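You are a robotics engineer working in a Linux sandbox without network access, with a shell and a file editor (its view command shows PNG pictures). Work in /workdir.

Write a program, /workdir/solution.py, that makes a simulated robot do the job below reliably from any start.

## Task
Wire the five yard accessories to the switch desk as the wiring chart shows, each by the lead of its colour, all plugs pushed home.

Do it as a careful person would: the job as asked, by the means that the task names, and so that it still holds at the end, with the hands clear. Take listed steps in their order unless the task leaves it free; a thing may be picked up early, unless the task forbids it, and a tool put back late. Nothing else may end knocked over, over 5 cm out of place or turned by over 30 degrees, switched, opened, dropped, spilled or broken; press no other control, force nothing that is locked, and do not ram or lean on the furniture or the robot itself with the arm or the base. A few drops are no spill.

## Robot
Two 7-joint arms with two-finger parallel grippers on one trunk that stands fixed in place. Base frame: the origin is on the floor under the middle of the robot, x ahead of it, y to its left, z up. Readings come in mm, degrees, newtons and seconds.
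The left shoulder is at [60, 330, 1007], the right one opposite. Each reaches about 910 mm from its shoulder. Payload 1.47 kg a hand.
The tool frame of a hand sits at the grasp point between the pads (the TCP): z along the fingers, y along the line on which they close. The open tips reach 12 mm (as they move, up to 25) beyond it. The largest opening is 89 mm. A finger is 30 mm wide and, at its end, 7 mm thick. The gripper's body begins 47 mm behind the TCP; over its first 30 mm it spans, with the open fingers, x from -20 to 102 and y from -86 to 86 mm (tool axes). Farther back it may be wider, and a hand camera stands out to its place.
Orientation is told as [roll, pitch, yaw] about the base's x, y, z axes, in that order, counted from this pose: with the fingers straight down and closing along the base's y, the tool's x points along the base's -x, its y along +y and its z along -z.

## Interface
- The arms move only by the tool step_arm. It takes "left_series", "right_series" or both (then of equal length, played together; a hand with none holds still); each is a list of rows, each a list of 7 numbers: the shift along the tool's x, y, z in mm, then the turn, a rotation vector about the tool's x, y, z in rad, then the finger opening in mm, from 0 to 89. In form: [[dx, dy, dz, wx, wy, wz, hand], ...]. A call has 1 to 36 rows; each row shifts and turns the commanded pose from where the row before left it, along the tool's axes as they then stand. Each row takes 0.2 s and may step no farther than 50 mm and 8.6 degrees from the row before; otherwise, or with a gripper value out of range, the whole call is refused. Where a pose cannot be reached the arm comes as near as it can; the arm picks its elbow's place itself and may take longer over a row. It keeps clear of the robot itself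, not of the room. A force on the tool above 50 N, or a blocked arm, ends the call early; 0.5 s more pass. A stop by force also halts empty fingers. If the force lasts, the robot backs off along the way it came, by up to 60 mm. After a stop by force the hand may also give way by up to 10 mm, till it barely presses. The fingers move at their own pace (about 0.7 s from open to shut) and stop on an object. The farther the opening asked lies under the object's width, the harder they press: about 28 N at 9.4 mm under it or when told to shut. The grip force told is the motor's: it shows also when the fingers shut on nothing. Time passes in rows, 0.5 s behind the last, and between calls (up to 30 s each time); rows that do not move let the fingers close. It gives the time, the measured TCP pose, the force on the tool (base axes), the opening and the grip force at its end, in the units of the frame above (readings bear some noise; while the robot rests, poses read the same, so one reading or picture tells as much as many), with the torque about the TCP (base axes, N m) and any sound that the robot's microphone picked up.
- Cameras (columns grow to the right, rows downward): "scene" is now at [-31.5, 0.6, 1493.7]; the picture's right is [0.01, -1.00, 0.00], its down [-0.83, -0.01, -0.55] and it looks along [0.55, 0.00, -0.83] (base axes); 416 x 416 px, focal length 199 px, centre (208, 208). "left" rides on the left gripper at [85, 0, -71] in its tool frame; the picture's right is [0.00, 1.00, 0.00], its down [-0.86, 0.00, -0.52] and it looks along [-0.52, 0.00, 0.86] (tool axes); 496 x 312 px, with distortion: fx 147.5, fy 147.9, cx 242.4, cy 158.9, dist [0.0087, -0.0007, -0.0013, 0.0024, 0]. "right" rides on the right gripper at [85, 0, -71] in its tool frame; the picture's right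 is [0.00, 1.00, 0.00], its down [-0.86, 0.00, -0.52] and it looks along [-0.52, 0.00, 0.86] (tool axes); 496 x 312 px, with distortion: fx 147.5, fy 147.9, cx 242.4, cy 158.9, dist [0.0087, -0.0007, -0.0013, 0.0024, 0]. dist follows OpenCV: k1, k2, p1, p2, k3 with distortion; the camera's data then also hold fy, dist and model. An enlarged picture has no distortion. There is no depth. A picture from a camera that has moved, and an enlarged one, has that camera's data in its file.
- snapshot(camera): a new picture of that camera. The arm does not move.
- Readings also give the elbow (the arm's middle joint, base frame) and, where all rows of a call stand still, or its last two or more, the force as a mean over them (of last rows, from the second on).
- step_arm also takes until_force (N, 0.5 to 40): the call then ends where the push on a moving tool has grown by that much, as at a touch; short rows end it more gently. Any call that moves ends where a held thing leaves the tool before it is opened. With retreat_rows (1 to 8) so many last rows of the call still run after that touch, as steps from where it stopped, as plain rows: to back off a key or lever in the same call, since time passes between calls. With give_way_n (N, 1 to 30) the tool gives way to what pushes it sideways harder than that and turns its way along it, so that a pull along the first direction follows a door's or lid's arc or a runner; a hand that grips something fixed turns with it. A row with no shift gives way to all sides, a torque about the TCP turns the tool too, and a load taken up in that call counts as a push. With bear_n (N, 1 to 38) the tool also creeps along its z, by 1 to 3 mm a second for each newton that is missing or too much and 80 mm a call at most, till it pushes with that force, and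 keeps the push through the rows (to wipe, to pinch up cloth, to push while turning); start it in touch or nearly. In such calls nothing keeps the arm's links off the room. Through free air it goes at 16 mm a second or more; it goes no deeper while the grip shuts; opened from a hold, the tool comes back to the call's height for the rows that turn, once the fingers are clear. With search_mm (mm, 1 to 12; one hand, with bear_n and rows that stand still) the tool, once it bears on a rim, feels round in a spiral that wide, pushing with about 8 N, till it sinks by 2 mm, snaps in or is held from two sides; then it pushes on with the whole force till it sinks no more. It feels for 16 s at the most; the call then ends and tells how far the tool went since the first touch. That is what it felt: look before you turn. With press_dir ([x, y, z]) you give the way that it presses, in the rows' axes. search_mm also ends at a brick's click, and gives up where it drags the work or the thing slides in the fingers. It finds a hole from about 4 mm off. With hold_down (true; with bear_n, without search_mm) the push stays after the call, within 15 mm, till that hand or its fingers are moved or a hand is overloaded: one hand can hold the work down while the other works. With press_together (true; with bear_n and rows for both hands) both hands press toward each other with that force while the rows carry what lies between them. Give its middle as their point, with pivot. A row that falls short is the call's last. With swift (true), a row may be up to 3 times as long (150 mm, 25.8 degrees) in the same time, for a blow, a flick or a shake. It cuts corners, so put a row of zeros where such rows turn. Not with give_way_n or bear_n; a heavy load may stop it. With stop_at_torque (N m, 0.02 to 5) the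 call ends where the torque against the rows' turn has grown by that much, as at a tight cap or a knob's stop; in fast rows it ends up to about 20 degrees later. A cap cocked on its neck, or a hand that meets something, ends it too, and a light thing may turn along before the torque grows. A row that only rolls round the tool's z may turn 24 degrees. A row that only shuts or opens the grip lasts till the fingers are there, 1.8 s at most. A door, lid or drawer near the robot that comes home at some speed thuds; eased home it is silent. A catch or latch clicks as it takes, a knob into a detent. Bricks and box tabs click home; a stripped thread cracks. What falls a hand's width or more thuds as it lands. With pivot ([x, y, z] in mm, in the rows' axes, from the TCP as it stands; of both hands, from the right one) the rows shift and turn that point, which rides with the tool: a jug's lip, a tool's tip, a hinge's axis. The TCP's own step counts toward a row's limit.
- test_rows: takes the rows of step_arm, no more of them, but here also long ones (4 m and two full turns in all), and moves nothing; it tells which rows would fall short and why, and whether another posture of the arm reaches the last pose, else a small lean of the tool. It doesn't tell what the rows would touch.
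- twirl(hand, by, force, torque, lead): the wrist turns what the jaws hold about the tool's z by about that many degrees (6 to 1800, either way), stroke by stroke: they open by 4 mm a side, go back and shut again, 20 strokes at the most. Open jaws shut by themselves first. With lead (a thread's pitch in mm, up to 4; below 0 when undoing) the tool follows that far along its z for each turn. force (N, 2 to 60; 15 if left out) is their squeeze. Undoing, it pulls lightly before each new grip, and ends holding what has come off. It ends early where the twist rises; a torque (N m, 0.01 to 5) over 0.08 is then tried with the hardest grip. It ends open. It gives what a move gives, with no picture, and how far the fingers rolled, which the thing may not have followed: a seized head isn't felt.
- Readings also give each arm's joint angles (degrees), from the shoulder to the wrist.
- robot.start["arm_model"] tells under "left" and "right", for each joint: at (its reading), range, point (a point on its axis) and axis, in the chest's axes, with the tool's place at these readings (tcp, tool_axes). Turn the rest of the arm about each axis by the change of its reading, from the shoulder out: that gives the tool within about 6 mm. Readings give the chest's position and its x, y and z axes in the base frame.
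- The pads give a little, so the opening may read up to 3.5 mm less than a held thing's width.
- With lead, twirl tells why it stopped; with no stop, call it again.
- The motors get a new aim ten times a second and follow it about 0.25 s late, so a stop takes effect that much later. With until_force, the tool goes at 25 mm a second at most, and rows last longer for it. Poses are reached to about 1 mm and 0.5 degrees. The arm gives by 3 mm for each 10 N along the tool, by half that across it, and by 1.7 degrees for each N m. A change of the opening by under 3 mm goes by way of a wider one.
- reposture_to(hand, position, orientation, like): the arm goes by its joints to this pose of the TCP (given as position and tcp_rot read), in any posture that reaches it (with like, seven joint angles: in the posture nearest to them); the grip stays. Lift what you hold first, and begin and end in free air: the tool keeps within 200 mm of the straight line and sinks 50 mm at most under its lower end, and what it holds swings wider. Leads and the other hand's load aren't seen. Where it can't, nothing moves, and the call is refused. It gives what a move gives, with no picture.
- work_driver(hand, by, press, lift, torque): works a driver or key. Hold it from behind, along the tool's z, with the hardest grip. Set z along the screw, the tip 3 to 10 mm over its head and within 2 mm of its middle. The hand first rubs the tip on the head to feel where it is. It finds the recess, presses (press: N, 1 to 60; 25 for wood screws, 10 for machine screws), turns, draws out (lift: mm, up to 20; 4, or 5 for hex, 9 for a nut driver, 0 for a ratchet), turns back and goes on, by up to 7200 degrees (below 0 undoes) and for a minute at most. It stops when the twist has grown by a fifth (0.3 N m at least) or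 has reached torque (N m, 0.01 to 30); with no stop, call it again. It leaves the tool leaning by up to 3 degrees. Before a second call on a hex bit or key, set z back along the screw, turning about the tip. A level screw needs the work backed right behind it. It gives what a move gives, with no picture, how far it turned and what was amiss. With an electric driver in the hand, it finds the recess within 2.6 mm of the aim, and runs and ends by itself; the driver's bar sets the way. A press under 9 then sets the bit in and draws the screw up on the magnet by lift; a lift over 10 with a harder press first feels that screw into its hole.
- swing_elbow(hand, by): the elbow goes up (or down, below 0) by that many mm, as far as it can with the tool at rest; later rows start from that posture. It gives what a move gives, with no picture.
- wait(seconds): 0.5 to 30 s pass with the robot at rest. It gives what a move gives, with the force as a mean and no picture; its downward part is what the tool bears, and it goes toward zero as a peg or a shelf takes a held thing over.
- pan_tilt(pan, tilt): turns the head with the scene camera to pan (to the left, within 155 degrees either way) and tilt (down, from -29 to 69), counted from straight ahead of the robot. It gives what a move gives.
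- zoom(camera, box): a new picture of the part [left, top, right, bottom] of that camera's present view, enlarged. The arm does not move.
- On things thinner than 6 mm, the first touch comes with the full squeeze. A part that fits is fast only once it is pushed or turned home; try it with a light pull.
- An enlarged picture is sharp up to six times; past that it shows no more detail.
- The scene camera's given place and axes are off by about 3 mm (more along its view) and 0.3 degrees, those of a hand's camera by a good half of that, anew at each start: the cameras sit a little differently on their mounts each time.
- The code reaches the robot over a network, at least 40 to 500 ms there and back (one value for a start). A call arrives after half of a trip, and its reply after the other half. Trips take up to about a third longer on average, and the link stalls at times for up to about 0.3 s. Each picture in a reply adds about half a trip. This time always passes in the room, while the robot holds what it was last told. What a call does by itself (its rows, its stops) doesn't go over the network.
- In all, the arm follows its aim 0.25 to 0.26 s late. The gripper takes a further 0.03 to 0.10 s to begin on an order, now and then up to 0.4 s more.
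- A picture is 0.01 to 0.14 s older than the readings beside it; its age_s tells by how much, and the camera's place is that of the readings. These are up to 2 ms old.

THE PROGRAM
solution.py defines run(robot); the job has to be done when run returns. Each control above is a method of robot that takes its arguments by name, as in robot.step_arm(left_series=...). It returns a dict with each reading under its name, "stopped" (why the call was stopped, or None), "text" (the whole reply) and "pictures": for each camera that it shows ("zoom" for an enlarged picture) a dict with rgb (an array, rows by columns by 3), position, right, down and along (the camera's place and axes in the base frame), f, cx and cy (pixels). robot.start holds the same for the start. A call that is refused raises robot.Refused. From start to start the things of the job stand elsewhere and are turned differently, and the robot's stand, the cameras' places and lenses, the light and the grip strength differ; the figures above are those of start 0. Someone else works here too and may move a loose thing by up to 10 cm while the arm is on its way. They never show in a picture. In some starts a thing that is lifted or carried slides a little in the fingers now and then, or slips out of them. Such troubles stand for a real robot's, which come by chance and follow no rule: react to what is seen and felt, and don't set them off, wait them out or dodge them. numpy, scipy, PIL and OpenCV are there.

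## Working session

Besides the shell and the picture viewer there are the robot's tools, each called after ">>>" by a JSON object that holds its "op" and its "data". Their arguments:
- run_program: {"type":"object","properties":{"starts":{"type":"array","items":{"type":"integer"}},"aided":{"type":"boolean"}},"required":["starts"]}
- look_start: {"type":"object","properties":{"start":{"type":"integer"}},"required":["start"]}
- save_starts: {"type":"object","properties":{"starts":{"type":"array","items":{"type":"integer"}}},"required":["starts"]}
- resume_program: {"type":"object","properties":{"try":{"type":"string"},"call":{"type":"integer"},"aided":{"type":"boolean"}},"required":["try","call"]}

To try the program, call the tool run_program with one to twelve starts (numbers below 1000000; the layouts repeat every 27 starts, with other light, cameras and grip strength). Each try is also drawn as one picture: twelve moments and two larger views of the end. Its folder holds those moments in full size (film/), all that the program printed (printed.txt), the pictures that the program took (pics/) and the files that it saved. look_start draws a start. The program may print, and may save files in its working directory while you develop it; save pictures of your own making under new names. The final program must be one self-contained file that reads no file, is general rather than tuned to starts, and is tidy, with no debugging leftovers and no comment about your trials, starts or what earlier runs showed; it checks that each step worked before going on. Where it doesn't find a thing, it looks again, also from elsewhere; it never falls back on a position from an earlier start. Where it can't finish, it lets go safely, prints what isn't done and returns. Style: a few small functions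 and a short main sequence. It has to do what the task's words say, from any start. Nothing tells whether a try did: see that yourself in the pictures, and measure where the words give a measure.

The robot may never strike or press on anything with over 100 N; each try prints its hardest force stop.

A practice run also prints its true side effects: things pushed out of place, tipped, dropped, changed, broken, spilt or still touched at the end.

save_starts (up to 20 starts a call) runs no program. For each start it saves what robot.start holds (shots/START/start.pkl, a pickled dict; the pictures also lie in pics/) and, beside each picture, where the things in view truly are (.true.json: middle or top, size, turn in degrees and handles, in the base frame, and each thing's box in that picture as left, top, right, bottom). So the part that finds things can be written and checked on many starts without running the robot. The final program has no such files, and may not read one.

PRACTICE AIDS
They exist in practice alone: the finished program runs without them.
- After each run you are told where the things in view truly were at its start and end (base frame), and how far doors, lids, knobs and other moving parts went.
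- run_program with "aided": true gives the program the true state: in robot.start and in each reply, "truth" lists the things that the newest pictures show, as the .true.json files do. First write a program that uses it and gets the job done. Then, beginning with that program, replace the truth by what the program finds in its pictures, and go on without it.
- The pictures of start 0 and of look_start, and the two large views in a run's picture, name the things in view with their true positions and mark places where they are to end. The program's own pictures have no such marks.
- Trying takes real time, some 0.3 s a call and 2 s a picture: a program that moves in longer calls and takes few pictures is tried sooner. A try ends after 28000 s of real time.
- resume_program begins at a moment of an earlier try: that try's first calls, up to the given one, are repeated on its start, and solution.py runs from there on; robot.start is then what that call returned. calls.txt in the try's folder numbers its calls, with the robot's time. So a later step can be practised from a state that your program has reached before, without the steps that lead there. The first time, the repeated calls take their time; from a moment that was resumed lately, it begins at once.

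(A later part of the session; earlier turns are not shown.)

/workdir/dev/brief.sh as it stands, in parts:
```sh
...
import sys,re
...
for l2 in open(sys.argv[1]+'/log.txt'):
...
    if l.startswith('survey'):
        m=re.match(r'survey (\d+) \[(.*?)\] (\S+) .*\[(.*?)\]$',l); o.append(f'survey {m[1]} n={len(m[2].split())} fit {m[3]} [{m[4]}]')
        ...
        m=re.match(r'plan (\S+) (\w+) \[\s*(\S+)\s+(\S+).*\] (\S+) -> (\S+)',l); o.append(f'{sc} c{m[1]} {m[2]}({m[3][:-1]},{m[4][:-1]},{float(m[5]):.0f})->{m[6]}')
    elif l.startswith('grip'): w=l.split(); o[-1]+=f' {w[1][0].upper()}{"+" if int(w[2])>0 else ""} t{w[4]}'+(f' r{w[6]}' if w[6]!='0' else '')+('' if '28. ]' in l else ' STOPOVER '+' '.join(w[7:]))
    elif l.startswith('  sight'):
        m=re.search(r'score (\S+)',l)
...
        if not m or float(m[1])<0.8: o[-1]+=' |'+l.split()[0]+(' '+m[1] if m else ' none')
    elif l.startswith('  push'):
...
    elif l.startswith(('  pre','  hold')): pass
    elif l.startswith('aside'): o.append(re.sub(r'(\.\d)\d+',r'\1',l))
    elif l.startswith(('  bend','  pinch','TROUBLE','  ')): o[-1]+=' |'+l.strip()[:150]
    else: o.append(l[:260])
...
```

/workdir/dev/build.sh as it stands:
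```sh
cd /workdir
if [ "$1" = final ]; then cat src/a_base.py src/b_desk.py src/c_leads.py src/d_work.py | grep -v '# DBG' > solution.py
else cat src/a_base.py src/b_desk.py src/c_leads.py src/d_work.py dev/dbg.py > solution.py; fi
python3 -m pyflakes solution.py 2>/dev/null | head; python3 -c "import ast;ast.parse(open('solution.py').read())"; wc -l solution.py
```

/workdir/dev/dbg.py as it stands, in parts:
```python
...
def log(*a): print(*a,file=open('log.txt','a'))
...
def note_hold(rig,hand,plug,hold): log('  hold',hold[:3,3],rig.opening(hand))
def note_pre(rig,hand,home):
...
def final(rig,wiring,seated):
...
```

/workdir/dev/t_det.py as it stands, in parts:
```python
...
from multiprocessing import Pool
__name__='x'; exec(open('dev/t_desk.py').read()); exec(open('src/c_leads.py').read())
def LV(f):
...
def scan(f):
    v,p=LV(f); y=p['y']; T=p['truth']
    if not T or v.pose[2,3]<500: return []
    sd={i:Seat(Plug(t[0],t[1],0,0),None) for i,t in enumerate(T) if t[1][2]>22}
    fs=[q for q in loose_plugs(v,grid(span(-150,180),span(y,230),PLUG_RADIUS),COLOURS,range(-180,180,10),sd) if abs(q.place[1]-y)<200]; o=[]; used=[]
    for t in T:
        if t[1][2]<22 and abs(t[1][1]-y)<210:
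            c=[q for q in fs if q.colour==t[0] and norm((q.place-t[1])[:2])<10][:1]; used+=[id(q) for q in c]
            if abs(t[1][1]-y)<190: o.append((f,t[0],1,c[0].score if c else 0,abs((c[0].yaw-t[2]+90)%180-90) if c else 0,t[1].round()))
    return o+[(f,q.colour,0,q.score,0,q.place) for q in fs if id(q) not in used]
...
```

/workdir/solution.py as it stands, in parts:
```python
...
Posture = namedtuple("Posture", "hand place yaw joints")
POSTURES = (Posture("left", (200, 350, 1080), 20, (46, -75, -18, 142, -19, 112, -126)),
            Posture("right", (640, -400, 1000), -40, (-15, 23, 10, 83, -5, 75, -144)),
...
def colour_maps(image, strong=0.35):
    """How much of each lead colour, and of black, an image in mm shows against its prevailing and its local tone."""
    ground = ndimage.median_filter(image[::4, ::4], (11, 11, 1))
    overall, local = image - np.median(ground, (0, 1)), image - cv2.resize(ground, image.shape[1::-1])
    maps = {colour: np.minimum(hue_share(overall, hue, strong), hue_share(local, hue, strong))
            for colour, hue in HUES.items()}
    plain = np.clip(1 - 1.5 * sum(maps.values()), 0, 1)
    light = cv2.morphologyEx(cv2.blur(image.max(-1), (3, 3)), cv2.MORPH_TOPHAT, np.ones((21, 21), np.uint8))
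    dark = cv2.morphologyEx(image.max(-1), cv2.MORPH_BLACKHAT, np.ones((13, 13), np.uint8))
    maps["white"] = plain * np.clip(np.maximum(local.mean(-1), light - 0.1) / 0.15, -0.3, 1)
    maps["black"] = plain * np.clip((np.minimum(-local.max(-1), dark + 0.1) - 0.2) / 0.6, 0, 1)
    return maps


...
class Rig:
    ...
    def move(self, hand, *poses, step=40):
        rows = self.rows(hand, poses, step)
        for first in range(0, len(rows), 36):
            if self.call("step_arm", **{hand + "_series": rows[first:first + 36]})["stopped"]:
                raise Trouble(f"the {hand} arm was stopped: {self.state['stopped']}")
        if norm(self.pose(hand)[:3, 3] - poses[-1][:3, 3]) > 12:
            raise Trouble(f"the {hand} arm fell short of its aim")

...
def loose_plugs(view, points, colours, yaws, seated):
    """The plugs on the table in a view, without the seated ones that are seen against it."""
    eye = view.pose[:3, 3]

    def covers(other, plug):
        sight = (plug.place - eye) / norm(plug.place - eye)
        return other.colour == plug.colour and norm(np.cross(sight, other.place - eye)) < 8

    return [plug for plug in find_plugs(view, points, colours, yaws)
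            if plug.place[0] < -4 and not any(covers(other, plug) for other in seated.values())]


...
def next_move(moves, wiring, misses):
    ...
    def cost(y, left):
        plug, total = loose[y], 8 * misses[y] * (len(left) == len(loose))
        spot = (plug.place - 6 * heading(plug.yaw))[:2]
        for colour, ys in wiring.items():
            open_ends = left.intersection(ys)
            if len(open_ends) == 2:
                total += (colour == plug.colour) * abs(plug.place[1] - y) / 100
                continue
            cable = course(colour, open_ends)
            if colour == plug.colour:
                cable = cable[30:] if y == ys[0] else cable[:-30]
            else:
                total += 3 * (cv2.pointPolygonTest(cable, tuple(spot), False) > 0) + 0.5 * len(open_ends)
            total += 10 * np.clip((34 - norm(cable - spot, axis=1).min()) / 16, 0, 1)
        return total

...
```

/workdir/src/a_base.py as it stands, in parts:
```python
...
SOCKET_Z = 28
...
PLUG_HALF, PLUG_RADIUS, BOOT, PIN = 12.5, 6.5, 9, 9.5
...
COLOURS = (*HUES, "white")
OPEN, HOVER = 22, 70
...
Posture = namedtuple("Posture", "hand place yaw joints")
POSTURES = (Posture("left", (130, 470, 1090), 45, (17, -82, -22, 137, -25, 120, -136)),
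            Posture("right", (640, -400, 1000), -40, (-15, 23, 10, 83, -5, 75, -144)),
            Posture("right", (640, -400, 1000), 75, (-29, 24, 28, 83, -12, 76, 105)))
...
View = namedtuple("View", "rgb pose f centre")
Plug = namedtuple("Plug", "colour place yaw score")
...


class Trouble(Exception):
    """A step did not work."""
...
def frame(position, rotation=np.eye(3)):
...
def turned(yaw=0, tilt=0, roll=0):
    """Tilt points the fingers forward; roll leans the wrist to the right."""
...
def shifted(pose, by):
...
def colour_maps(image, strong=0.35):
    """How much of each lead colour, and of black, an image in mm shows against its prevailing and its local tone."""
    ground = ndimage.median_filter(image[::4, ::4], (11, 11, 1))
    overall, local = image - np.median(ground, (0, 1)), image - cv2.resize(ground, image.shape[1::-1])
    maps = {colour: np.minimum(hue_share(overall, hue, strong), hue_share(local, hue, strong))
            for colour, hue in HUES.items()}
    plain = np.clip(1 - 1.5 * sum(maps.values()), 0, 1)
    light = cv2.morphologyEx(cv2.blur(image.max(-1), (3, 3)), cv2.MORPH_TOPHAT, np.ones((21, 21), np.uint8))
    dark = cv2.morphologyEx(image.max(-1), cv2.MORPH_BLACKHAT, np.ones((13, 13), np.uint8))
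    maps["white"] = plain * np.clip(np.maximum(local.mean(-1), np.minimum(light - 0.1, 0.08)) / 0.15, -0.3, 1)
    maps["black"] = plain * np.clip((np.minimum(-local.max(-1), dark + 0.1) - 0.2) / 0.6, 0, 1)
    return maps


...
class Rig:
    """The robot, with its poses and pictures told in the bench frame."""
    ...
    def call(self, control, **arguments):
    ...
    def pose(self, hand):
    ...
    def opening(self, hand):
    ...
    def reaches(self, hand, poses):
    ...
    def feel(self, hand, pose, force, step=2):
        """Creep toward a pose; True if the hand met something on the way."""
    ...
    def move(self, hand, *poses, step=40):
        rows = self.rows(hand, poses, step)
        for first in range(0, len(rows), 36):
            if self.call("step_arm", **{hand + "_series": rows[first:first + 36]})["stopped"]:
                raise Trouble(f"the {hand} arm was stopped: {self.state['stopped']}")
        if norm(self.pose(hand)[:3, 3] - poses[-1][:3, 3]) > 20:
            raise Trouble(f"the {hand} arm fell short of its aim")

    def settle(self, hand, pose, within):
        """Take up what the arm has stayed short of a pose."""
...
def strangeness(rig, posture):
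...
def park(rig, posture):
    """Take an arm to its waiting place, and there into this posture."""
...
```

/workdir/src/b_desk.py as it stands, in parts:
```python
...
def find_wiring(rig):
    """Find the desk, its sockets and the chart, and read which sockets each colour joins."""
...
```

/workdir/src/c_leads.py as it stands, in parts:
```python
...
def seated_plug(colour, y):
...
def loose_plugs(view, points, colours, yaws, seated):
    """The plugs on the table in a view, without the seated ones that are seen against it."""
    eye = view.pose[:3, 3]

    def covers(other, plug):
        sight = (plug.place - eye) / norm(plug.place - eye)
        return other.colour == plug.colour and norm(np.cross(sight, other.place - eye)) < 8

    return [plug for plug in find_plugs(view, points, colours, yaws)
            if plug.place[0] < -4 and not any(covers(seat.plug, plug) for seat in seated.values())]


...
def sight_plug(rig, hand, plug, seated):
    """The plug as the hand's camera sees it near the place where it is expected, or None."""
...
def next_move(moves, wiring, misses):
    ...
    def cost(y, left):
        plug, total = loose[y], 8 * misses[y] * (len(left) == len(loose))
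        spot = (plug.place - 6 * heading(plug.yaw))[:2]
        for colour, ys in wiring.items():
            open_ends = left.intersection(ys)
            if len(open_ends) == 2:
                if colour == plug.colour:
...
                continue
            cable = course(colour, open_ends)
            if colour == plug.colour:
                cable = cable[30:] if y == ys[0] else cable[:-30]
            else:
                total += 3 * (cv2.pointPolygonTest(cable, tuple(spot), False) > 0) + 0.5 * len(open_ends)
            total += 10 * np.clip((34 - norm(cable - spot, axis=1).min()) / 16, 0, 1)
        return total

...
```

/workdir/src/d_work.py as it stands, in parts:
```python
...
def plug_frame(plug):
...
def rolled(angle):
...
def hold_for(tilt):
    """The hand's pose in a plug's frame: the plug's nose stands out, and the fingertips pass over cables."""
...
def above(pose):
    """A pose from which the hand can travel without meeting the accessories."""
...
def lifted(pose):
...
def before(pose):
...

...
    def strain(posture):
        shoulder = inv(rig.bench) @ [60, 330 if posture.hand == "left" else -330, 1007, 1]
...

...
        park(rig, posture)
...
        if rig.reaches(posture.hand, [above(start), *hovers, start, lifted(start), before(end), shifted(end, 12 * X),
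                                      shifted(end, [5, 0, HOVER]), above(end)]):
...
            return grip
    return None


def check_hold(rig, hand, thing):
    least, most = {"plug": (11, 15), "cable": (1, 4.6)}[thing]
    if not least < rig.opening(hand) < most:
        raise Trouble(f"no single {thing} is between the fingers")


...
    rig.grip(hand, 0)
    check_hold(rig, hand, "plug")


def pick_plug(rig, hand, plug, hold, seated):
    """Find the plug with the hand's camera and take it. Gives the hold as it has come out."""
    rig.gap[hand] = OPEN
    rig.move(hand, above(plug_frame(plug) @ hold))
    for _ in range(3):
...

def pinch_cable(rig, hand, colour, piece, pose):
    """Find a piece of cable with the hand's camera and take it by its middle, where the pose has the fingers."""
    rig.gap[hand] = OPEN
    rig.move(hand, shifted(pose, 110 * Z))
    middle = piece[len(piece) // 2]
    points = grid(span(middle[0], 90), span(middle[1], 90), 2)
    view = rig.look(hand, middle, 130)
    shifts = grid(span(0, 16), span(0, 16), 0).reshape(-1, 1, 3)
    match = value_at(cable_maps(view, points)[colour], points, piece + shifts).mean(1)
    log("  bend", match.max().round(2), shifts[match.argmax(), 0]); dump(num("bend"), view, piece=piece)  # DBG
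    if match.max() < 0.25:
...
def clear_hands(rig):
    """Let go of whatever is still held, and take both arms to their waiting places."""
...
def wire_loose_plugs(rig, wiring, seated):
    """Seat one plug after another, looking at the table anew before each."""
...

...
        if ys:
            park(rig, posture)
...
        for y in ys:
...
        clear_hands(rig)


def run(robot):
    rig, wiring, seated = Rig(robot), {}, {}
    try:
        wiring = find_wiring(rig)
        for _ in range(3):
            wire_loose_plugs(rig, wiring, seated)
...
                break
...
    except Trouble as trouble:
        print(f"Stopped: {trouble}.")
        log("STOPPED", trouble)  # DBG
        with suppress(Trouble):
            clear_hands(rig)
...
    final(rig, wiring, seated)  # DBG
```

View /workdir/dev/m.png

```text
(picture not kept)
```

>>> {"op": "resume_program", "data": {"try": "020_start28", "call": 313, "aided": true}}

```text
start 28: the program ran to its end; ended at 608 s after 46 calls; force stops 0; side effects: none; picture: runs/021_start28/film.png
truly, at the start (base frame, mm): red lead middle [564.0, -95.0, 743.0]; red plug middle [641.0, -12.0, 747.0], turned 126.0 degrees; red plug middle [670.0, -55.0, 746.0], turned 125.0 degrees; yellow lead middle [395.0, -5.0, 743.0]; yellow plug middle [448.0, 95.0, 746.0], turned 139.0 degrees; yellow plug middle [487.0, 61.0, 746.0], turned 139.0 degrees; green lead middle [567.0, -198.0, 743.0]; green plug middle [658.0, -130.0, 746.0], turned 114.0 degrees; green plug middle [679.0, -177.0, 746.0], turned 114.0 degrees; blue lead middle [546.0, -66.0, 743.0]; blue plug middle [541.0, 41.0, 746.0], turned 159.0 degrees; blue plug middle [601.0, 42.0, 746.0], turned 167.0 degrees; white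 lead middle [417.0, 105.0, 743.0]; white plug middle [479.0, 178.0, 746.0], turned 151.0 degrees; white plug middle [525.0, 153.0, 746.0], turned 151.0 degrees; door lever middle [361.0, 519.0, 1021.0], turned to -0.0 degrees (shut 0.0, open 40.0)
truly, at the end (base frame, mm): red lead middle [548.0, 19.0, 752.0]; red plug middle [532.0, 166.0, 767.0], turned 135.0 degrees; red plug middle [696.0, 7.0, 768.0], turned 135.0 degrees; yellow lead middle [428.0, 130.0, 751.0]; yellow plug middle [439.0, 265.0, 768.0], turned 135.0 degrees; yellow plug middle [562.0, 142.0, 768.0], turned 135.0 degrees; green lead middle [567.0, -198.0, 743.0]; green plug middle [658.0, -130.0, 746.0], turned 114.0 degrees; green plug middle [679.0, -177.0, 746.0], turned 114.0 degrees; blue lead middle [477.0, 83.0, 753.0]; blue plug middle [481.0, 222.0, 768.0], turned 135.0 degrees; blue plug middle [615.0, 88.0, 768.0], turned 135.0 degrees; white lead middle [762.0, -309.0, 743.0]; white plug middle [731.0, -208.0, 746.0], turned -145.0 degrees; white plug middle [790.0, -211.0, 746.0], turned -143.0 degrees; door lever middle [361.0, 519.0, 1021.0], turned to -0.0 degrees (shut 0.0, open 40.0)
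truly, parts that move: door lever turns from 0 (shut) to 40 (open) degrees: -0 at the start, -0 to -0 on the way, -0 at the end; door turns from 0 (shut) to 100 (open) degrees: 0 at the start, 0 to 0 on the way, 0 at the end
```

```bash
cd /workdir; cat runs/021*/log.txt | sed 's/np.float64//; s/array//' | cut -c1-200
```

```text
jam [5.1 0.8 5.2] 13.2 (([-17.1,  76.9,  37. ]), (-2.0), 65) []
open [6.  0.8 4.8] 21.9 (([-20.7,  73.4,  27. ]), (5.0), 92) []
regrip [-2.7  0.3 -0.4] 13.2 (([-20.7,  76.2,  27. ]), (-1.0), 93) []
push [ 5.5  0.3 -0.3] 13.2 (([-13.6,  76.2,  27. ]), (-1.0), 93) ['snap']
pull0 [1.4, -2.6, -0.7] [ 5.3  0.4 -0.4] 13.2 (([-13.6,  76.2,  27. ]), (-1.0), 93) []
pull1 [2.5, 0.0, -0.2] [ 5.3  0.3 -0.5] 13.2 (([-13.6,  76.2,  27. ]), (-1.0), 93) []
pull2 [6.3, 0.3, -0.3] [ 5.3  0.5 -0.5] 13.2 (([-13.6,  76.2,  27. ]), (-1.0), 93) []
pull3 [5.7, 1.7, -0.3] [ 5.1  0.3 -0.5] 13.2 (([-13.6,  76.2,  27. ]), (0.0), 93) []
pull4 [7.2, 3.0, 0.1] [ 5.1  0.3 -0.5] 13.2 (([-13.6,  76.2,  27. ]), (0.0), 93) []
pull5 [7.8, 3.4, -0.1] [ 3.9  0.4 -0.6] 13.2 (([-14.3,  75.5,  27. ]), (0.0), 93) []
pull6 [9.2, 2.7, 0.7] [ 1.9  0.4 -0.7] 13.2 (([-16.4,  76.2,  27. ]), (0.0), 93) []
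let go [ 1.9  0.4 -0.7] 21.9 (([-16.4,  76.2,  27. ]), (0.0), 93) []
  sight00 off [-6.  1.  0.] 0 score 1.51 err [-2.1  0.8  1. ] 0 tilt 93
out 6.0
end [ 0.2 -0.8 71.1] 21.9 (([-16.4,  76.2,  27. ]), (0.0), 93) []
[-85.5 571.7 348.7] [  16.  -80.  -22.  137.  -25.  120. -137.] [-355.3  780.8  368.3]
[-59.4 211.3 202.4] [  33.  -23.  -12.  144.  -15.   56. -106.] [-239.2  589.8  559.6]
[-91.5 579.1 351.2] [  17.  -82.  -22.  136.  -26.  122. -136.] [-349.3  785.1  360.4]
[ -62.3 -150.7  196.4] [  35.   54.   -4.   43.   -5.   82. -102.] [-183.3  262.   398.6]
[-87.9 570.2 346.6] [  17.  -82.  -22.  138.  -25.  120. -135.] [-349.8  785.1  358.4]
[-91.7 598.  361.4] [  22.  -84.  -22.  133.  -28.  128. -148.] [-326.9  796.3  342.8]
[-67.4 214.7 200.5] [  35.  -24.  -13.  145.  -15.   57. -104.] [-234.2  596.7  553.7]
[-89.6 596.7 359.1] [  23.  -85.  -22.  133.  -28.  127. -147.] [-321.8  801.1  345. ]
[ -67.5 -150.2  197.4] [  37.   53.   -8.   43.   -2.   83. -102.] [-191.4  262.4  400.3]
[-94.9 593.7 353. ] [  22.  -86.  -22.  135.  -28.  127. -147.] [-326.2  799.5  336.5]
```

```bash
cd /workdir; python3 - <<'E'
s=open('src/a_base.py').read()
s=s.replace('Posture("left", (200, 350, 1080), 20, (46, -75, -18, 142, -19, 112, -126))','Posture("left", (130, 470, 1090), 45, (17, -82, -22, 137, -25, 120, -136))')
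s=s.replace("poses[-1][:3, 3]) > 12:","poses[-1][:3, 3]) > 20:")
s=s.replace('''plain * np.clip(np.maximum(local.mean(-1), light - 0.1) / 0.15, -0.3, 1)''','''plain * np.clip(np.maximum(local.mean(-1), np.minimum(light - 0.1, 0.08)) / 0.15, -0.3, 1)''')
s=s.replace('''Plug = namedtuple("Plug", "colour place yaw score")
''','''Plug = namedtuple("Plug", "colour place yaw score")
Grip = namedtuple("Grip", "posture hold end")       # the hand's pose in the plug's frame, and that frame at the goal
Seat = namedtuple("Seat", "plug grip")
''')
open('src/a_base.py','w').write(s)

s=open('src/c_leads.py').read()
s=s.replace("any(covers(other, plug) for other in seated.values())","any(covers(seat.plug, plug) for seat in seated.values())")
s=s.replace('''                total += (colour == plug.colour) * abs(plug.place[1] - y) / 100
''','''                if colour == plug.colour:
                    other = sum(ys) - y
                    crossing = np.sign(y - other) * (loose[min(ys, key=lambda end: abs(end - other))].place[1] - y) > -20
                    total += abs(plug.place[1] - y) / 100 + 3 * crossing
''')
s=s.replace('''                    other = sum(ys) - y
                    crossing = np.sign(y - other) * (loose[min(ys, key=lambda end: abs(end - other))].place[1] - y) > -20
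''','''                    other, = open_ends - {y}
                    crossing = np.sign(y - other) * (loose[other].place[1] - y) > -20
''')
open('src/c_leads.py','w').write(s)

s=open('src/d_work.py').read()
i=s.index('def choose_grip'); j=s.index('def pinch_cable')
s=s[:i]+'''def choose_grip(rig, plug, goal, turn):
    """A grip with which the whole move is in reach, with the hand turned so on the plug; None if there is none."""
    def strain(posture):
        shoulder = inv(rig.bench) @ [60, 330 if posture.hand == "left" else -330, 1007, 1]
        return max(norm(end.place - shoulder[:3]) for end in (plug, goal)) + strangeness(rig, posture) / 100

    for roll, posture, tilt in product((0, -15, -30) if goal.place[2] == SOCKET_Z else (0,), sorted(POSTURES, key=strain), (8, 14, 20)):
        park(rig, posture)
        grip = Grip(posture, rolled(0.4 * roll) @ frame(0 * Z, turned(turn)) @ hold_for(tilt), plug_frame(goal) @ rolled(0.6 * roll))
        start, end = plug_frame(plug) @ grip.hold, grip.end @ grip.hold
        hovers = [plug_frame(plug) @ frame([5, side, HOVER], turned(side)) @ grip.hold for side in (-8, 8)]
        if rig.reaches(posture.hand, [above(start), *hovers, start, lifted(start), before(end), shifted(end, 12 * X),
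                                      shifted(end, [5, 0, HOVER]), above(end)]):
            log("grip", posture.hand, posture.joints[6], "tilt", tilt, "roll", roll, "turn", turn, goal.place, goal.yaw)  # DBG
            return grip
    return None


def check_hold(rig, hand, thing):
    least, most = {"plug": (11, 15), "cable": (1, 4.6)}[thing]
    if not least < rig.opening(hand) < most:
        raise Trouble(f"no single {thing} is between the fingers")


def close_on_plug(rig, hand, pose):
    """Bring the open fingers down on both sides of a plug, and shut them."""
    rig.move(hand, shifted(pose, 35 * Z), step=20)
    for height in (11, 0):
        if not rig.feel(hand, shifted(pose, height * Z), 5, step=4):
            rig.settle(hand, shifted(pose, height * Z), 1.2)
        elif rig.pose(hand)[2, 3] > pose[2, 3] + 3:
            raise Trouble("the fingers did not get down beside the plug")
    rig.grip(hand, 0)
    check_hold(rig, hand, "plug")


def pick_plug(rig, hand, plug, hold, seated):
    """Find the plug with the hand's camera and take it. Gives the hold as it has come out."""
    rig.gap[hand] = OPEN
    rig.move(hand, above(plug_frame(plug) @ hold))
    for _ in range(3):
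        rig.move(hand, shifted(plug_frame(plug) @ hold, HOVER * Z))
        guess, plug = plug, sight_plug(rig, hand, plug, seated)
        if plug is None:
            raise Trouble(f"the {guess.colour} plug is no longer where it was seen")
        if norm(plug.place - guess.place) < 10 and abs(plug.yaw - guess.yaw) < 13:
            break
    target = plug_frame(plug) @ hold
    close_on_plug(rig, hand, target)
    note_hold(rig, hand, plug, inv(target) @ rig.pose(hand))  # DBG
    return hold @ frame((inv(target) @ rig.pose(hand))[:3, 3] * [1, 0, 1])


def push(rig, hand):
    """Push along the socket till it resists; True if the plug was heard to snap in."""
    rig.feel(hand, shifted(rig.pose(hand), 25 * X), 17)
    log("  push", rig.pose(hand)[:3, 3], "snap" in rig.state["text"])  # DBG
    return "snap" in rig.state["text"]


def feel_for_hole(rig, hand):
    rig.call("step_arm", **{hand + "_series": [[0] * 7] * 3}, bear_n=16, search_mm=6, press_dir=rig.pose(hand)[0, :3].tolist())
    log("  search", rig.pose(hand)[:3, 3], rig.state["text"].split("\\n")[-1][:200])  # DBG
    return "snap" in rig.state["text"]


def grip_anew(rig, hand, home):
    """Let a plug that has jammed part of the way in lie straight in its socket, and push it on from a square grip."""
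    if rig.pose(hand)[0, 3] < home[0, 3] - PIN / 2:
        return False
    rig.grip(hand, OPEN)
    rig.move(hand, shifted(home, -4 * X), step=5)
    rig.settle(hand, shifted(home, -4 * X), 1)
    rig.grip(hand, 0)
    log("  regrip", rig.opening(hand))  # DBG
    check_hold(rig, hand, "plug")
    return push(rig, hand)


def push_home(rig, hand, aim, home):
    """Push the held plug into its socket till it snaps in, and then once more."""
    rig.move(hand, shifted(aim, -17 * X), step=15)
    rig.settle(hand, shifted(aim, -14 * X), 0.9)
    check_hold(rig, hand, "plug")
    note_pre(rig, hand, aim)  # DBG
    if not (push(rig, hand) or push(rig, hand) or feel_for_hole(rig, hand) or push(rig, hand) or grip_anew(rig, hand, home)):
        raise Trouble("the plug did not snap in")
    push(rig, hand)


def release(rig, hand):
    """Open the fingers and draw them off along their own line."""
    rig.grip(hand, OPEN)
    rig.move(hand, rig.pose(hand) @ frame(-45 * Z), step=15)


def lay_down(rig, hand, pose):
    """Lower what the hand holds onto the table and let go."""
    rig.move(hand, shifted(pose, 25 * Z), step=20)
    rig.feel(hand, pose, 3, step=3)
    release(rig, hand)


def standing_out(rig, seat):
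    """How far a plug stands out of its socket, as the hand sees it from above; infinite if it is not there."""
    hand = seat.grip.posture.hand
    rig.move(hand, shifted(seat.grip.end @ seat.grip.hold, HOVER * Z))
    seen = sight_plug(rig, hand, seat.plug, {})
    out, aside, _ = seat.plug.place - seen.place if seen else np.full(3, np.inf)
    return out if abs(aside) < 6 and out < PIN + 4 else np.inf


def is_home(rig, seat):
    """Look whether a plug is in its socket, and push it home if it stands out."""
    hand, out = seat.grip.posture.hand, standing_out(rig, seat)
    if 0.5 < out < np.inf:
        log("  OUT", out, seat.plug.place)  # DBG
        close_on_plug(rig, hand, shifted(seat.grip.end @ seat.grip.hold, -out * X))
        push(rig, hand)
        push(rig, hand)
        release(rig, hand)
        out = standing_out(rig, seat)
    return out < 2.5


def stopovers(plug, y):
    """Ways to bring a plug that no grip can take to its socket nearer and straighter: (place, turn of the hand on it)."""
    place = np.array([-120, (plug.place[1] + y) / 2, PLUG_RADIUS])
    for yaw, turn in product((np.clip(plug.yaw, -20, 20), plug.yaw - np.clip(plug.yaw, -60, 60)), (0, 180)):
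        yield plug._replace(place=place, yaw=yaw), turn


def wire_plug(rig, plug, y, seated):
    """Take a loose plug to its socket and push it home, or else to a place from where that can be done."""
    socket = seated_plug(plug.colour, y)
    for goal, turn in [(socket, 0), *stopovers(plug, y)]:
        grip = choose_grip(rig, plug, goal, turn)
        if grip:
            break
    else:
        raise Trouble(f"the {plug.colour} plug is out of reach")
    hand = grip.posture.hand
    aim = grip.end @ pick_plug(rig, hand, plug, grip.hold, seated)
    rig.move(hand, lifted(rig.pose(hand)), before(aim), step=20)
    if goal is not socket:
        lay_down(rig, hand, aim)
        return
    push_home(rig, hand, aim, grip.end @ grip.hold)
    release(rig, hand)
    seated[y] = Seat(socket, grip)
    if not is_home(rig, seated[y]):
        del seated[y]
        raise Trouble(f"the {plug.colour} plug did not stay in its socket")


'''+s[j:]
i=s.index('def run(robot)')
s=s[:i]+'''def inspect(rig, seated):
    """Look at every seated plug again, and strike off those that have come out."""
    for posture in POSTURES:
        ys = sorted(y for y, seat in seated.items() if seat.grip.posture == posture)
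        if ys:
            park(rig, posture)
            rig.move(posture.hand, above(seated[ys[0]].grip.end @ seated[ys[0]].grip.hold))
        for y in ys:
            if not is_home(rig, seated[y]):
                log("  GONE", y)  # DBG
                del seated[y]
        clear_hands(rig)


def run(robot):
    rig, wiring, seated = Rig(robot), {}, {}
    try:
        wiring = find_wiring(rig)
        for _ in range(3):
            wire_loose_plugs(rig, wiring, seated)
            log("inspect")  # DBG
            inspect(rig, seated)
            if len(seated) == 2 * len(wiring):
                break
            break  # DBG
    except Trouble as trouble:
        print(f"Stopped: {trouble}.")
        log("STOPPED", trouble)  # DBG
        with suppress(Trouble):
            clear_hands(rig)
    undone = [colour for colour in COLOURS if not wiring or any(y not in seated for y in wiring[colour])]
    print(f"Not wired: {', '.join(undone)}." if undone else "All five leads are wired and pushed home.")
    final(rig, wiring, seated)  # DBG
'''
open('src/d_work.py','w').write(s)
s=open('dev/t_det.py').read()
s=s.replace("sd={i:Plug(t[0],t[1],0,0) for","sd={i:Seat(Plug(t[0],t[1],0,0),None) for")
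open('dev/t_det.py','w').write(s)
s=open('dev/brief.sh').read()
s=s.replace('''        if int(l.split()[1])>1 or (l.split()[1]=='0' and 'False' in l): o[-1]+=' |'+l.strip()
''','''        if prev.startswith('  pre') and 'True' in l or prev.startswith('  push') and 'True' in prev: pass
        else: o[-1]+=' |push '+l.split('[')[1].split()[0]+' '+l.split()[-1]
''').replace("o=[]\nfor l in open","o=[]; l=''; outs=[]\nfor l2 in open").replace("    l=l.rstrip()\n","    prev,l=l,l2.rstrip()\n")
s=s.replace('''+(f' r{w[6]}' if w[6]!='0' else '')''','''+(f' r{w[6]}' if w[6]!='0' else '')+('' if '28. ]' in l else ' STOPOVER '+' '.join(w[7:]))''')
s=s.replace('''        if not m or float(m[1])<1.0:''','''        if m and o[-1].startswith('inspect'): o[-1]+=' '+l.split('[')[1].split()[0]
        if not m or float(m[1])<0.8:''')
s=s.replace('''    elif l.startswith(('  bend',''','''    elif l.startswith('aside'): o.append(re.sub(r'(\\.\\d)\\d+',r'\\1',l))
    elif l.startswith(('  bend',''')
open('dev/brief.sh','w').write(s)
E
python3 dev/t_det.py hs3 019 020_start28 020_start29 020_start31 | grep white;  python3 dev/t_plug.py s | cut -c50-110; bash dev/build.sh
```

```text
white 17 score [0.71, 1.04, 1.37] err [1.5, 2.0, 2.5] yaw [0.0, 3.0] false 1.16 ['019_27/sight18', '019_27/sight19']
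white 47 true [('020_28/scan45', 0.93), ('020_28/scan51', 0.94)] 1.39 yaw 7 false [('020_29/scan00', 0.89, [-286.0, 257.0]), ('020_29/scan18', 0.89, [-286.0, 257.0])]
 w1.37 w1.50 | false ['w0.63@-60,-73', 'w0.58@-96,-17', 'w0.5
 w1.46 w1.57 | false ['w0.72@-285,-326', 'w0.69@-110,-81', 'w
 w1.62 w1.54 | false ['b0.92@-48,-80', 'w0.74@-16,-224', 'y0.
 w1.49 w1.47 | false ['w0.67@-8,119', 'w0.63@-17,96', 'w0.62@
 w1.47 w1.49 | false ['b0.90@-32,-80', 'w0.71@-292,-239', 'w0
 w1.54 w1.58 | false ['w0.77@-8,247', 'w0.72@-282,249', 'w0.6
 w1.63 w1.67 | false ['w0.69@-286,-106', 'w0.64@-287,13', 'w0
 w1.50 w1.44 | false ['w0.67@-310,-303', 'w0.62@-289,-28', 'w
2 w1.50 w1.41 | false ['b0.72@-22,-80', 'w0.67@-7,-302', 'w0.
6 w1.52 w1.60 | false ['w0.72@-8,-223', 'w0.70@-12,-170', 'w0
3 w1.43 w1.40 | false ['w0.56@-83,155', 'r0.55@-8,105', 'r0.5
4 w1.66 w1.54 | false ['w0.70@-291,-153', 'w0.63@-310,227', '

1010 solution.py
```

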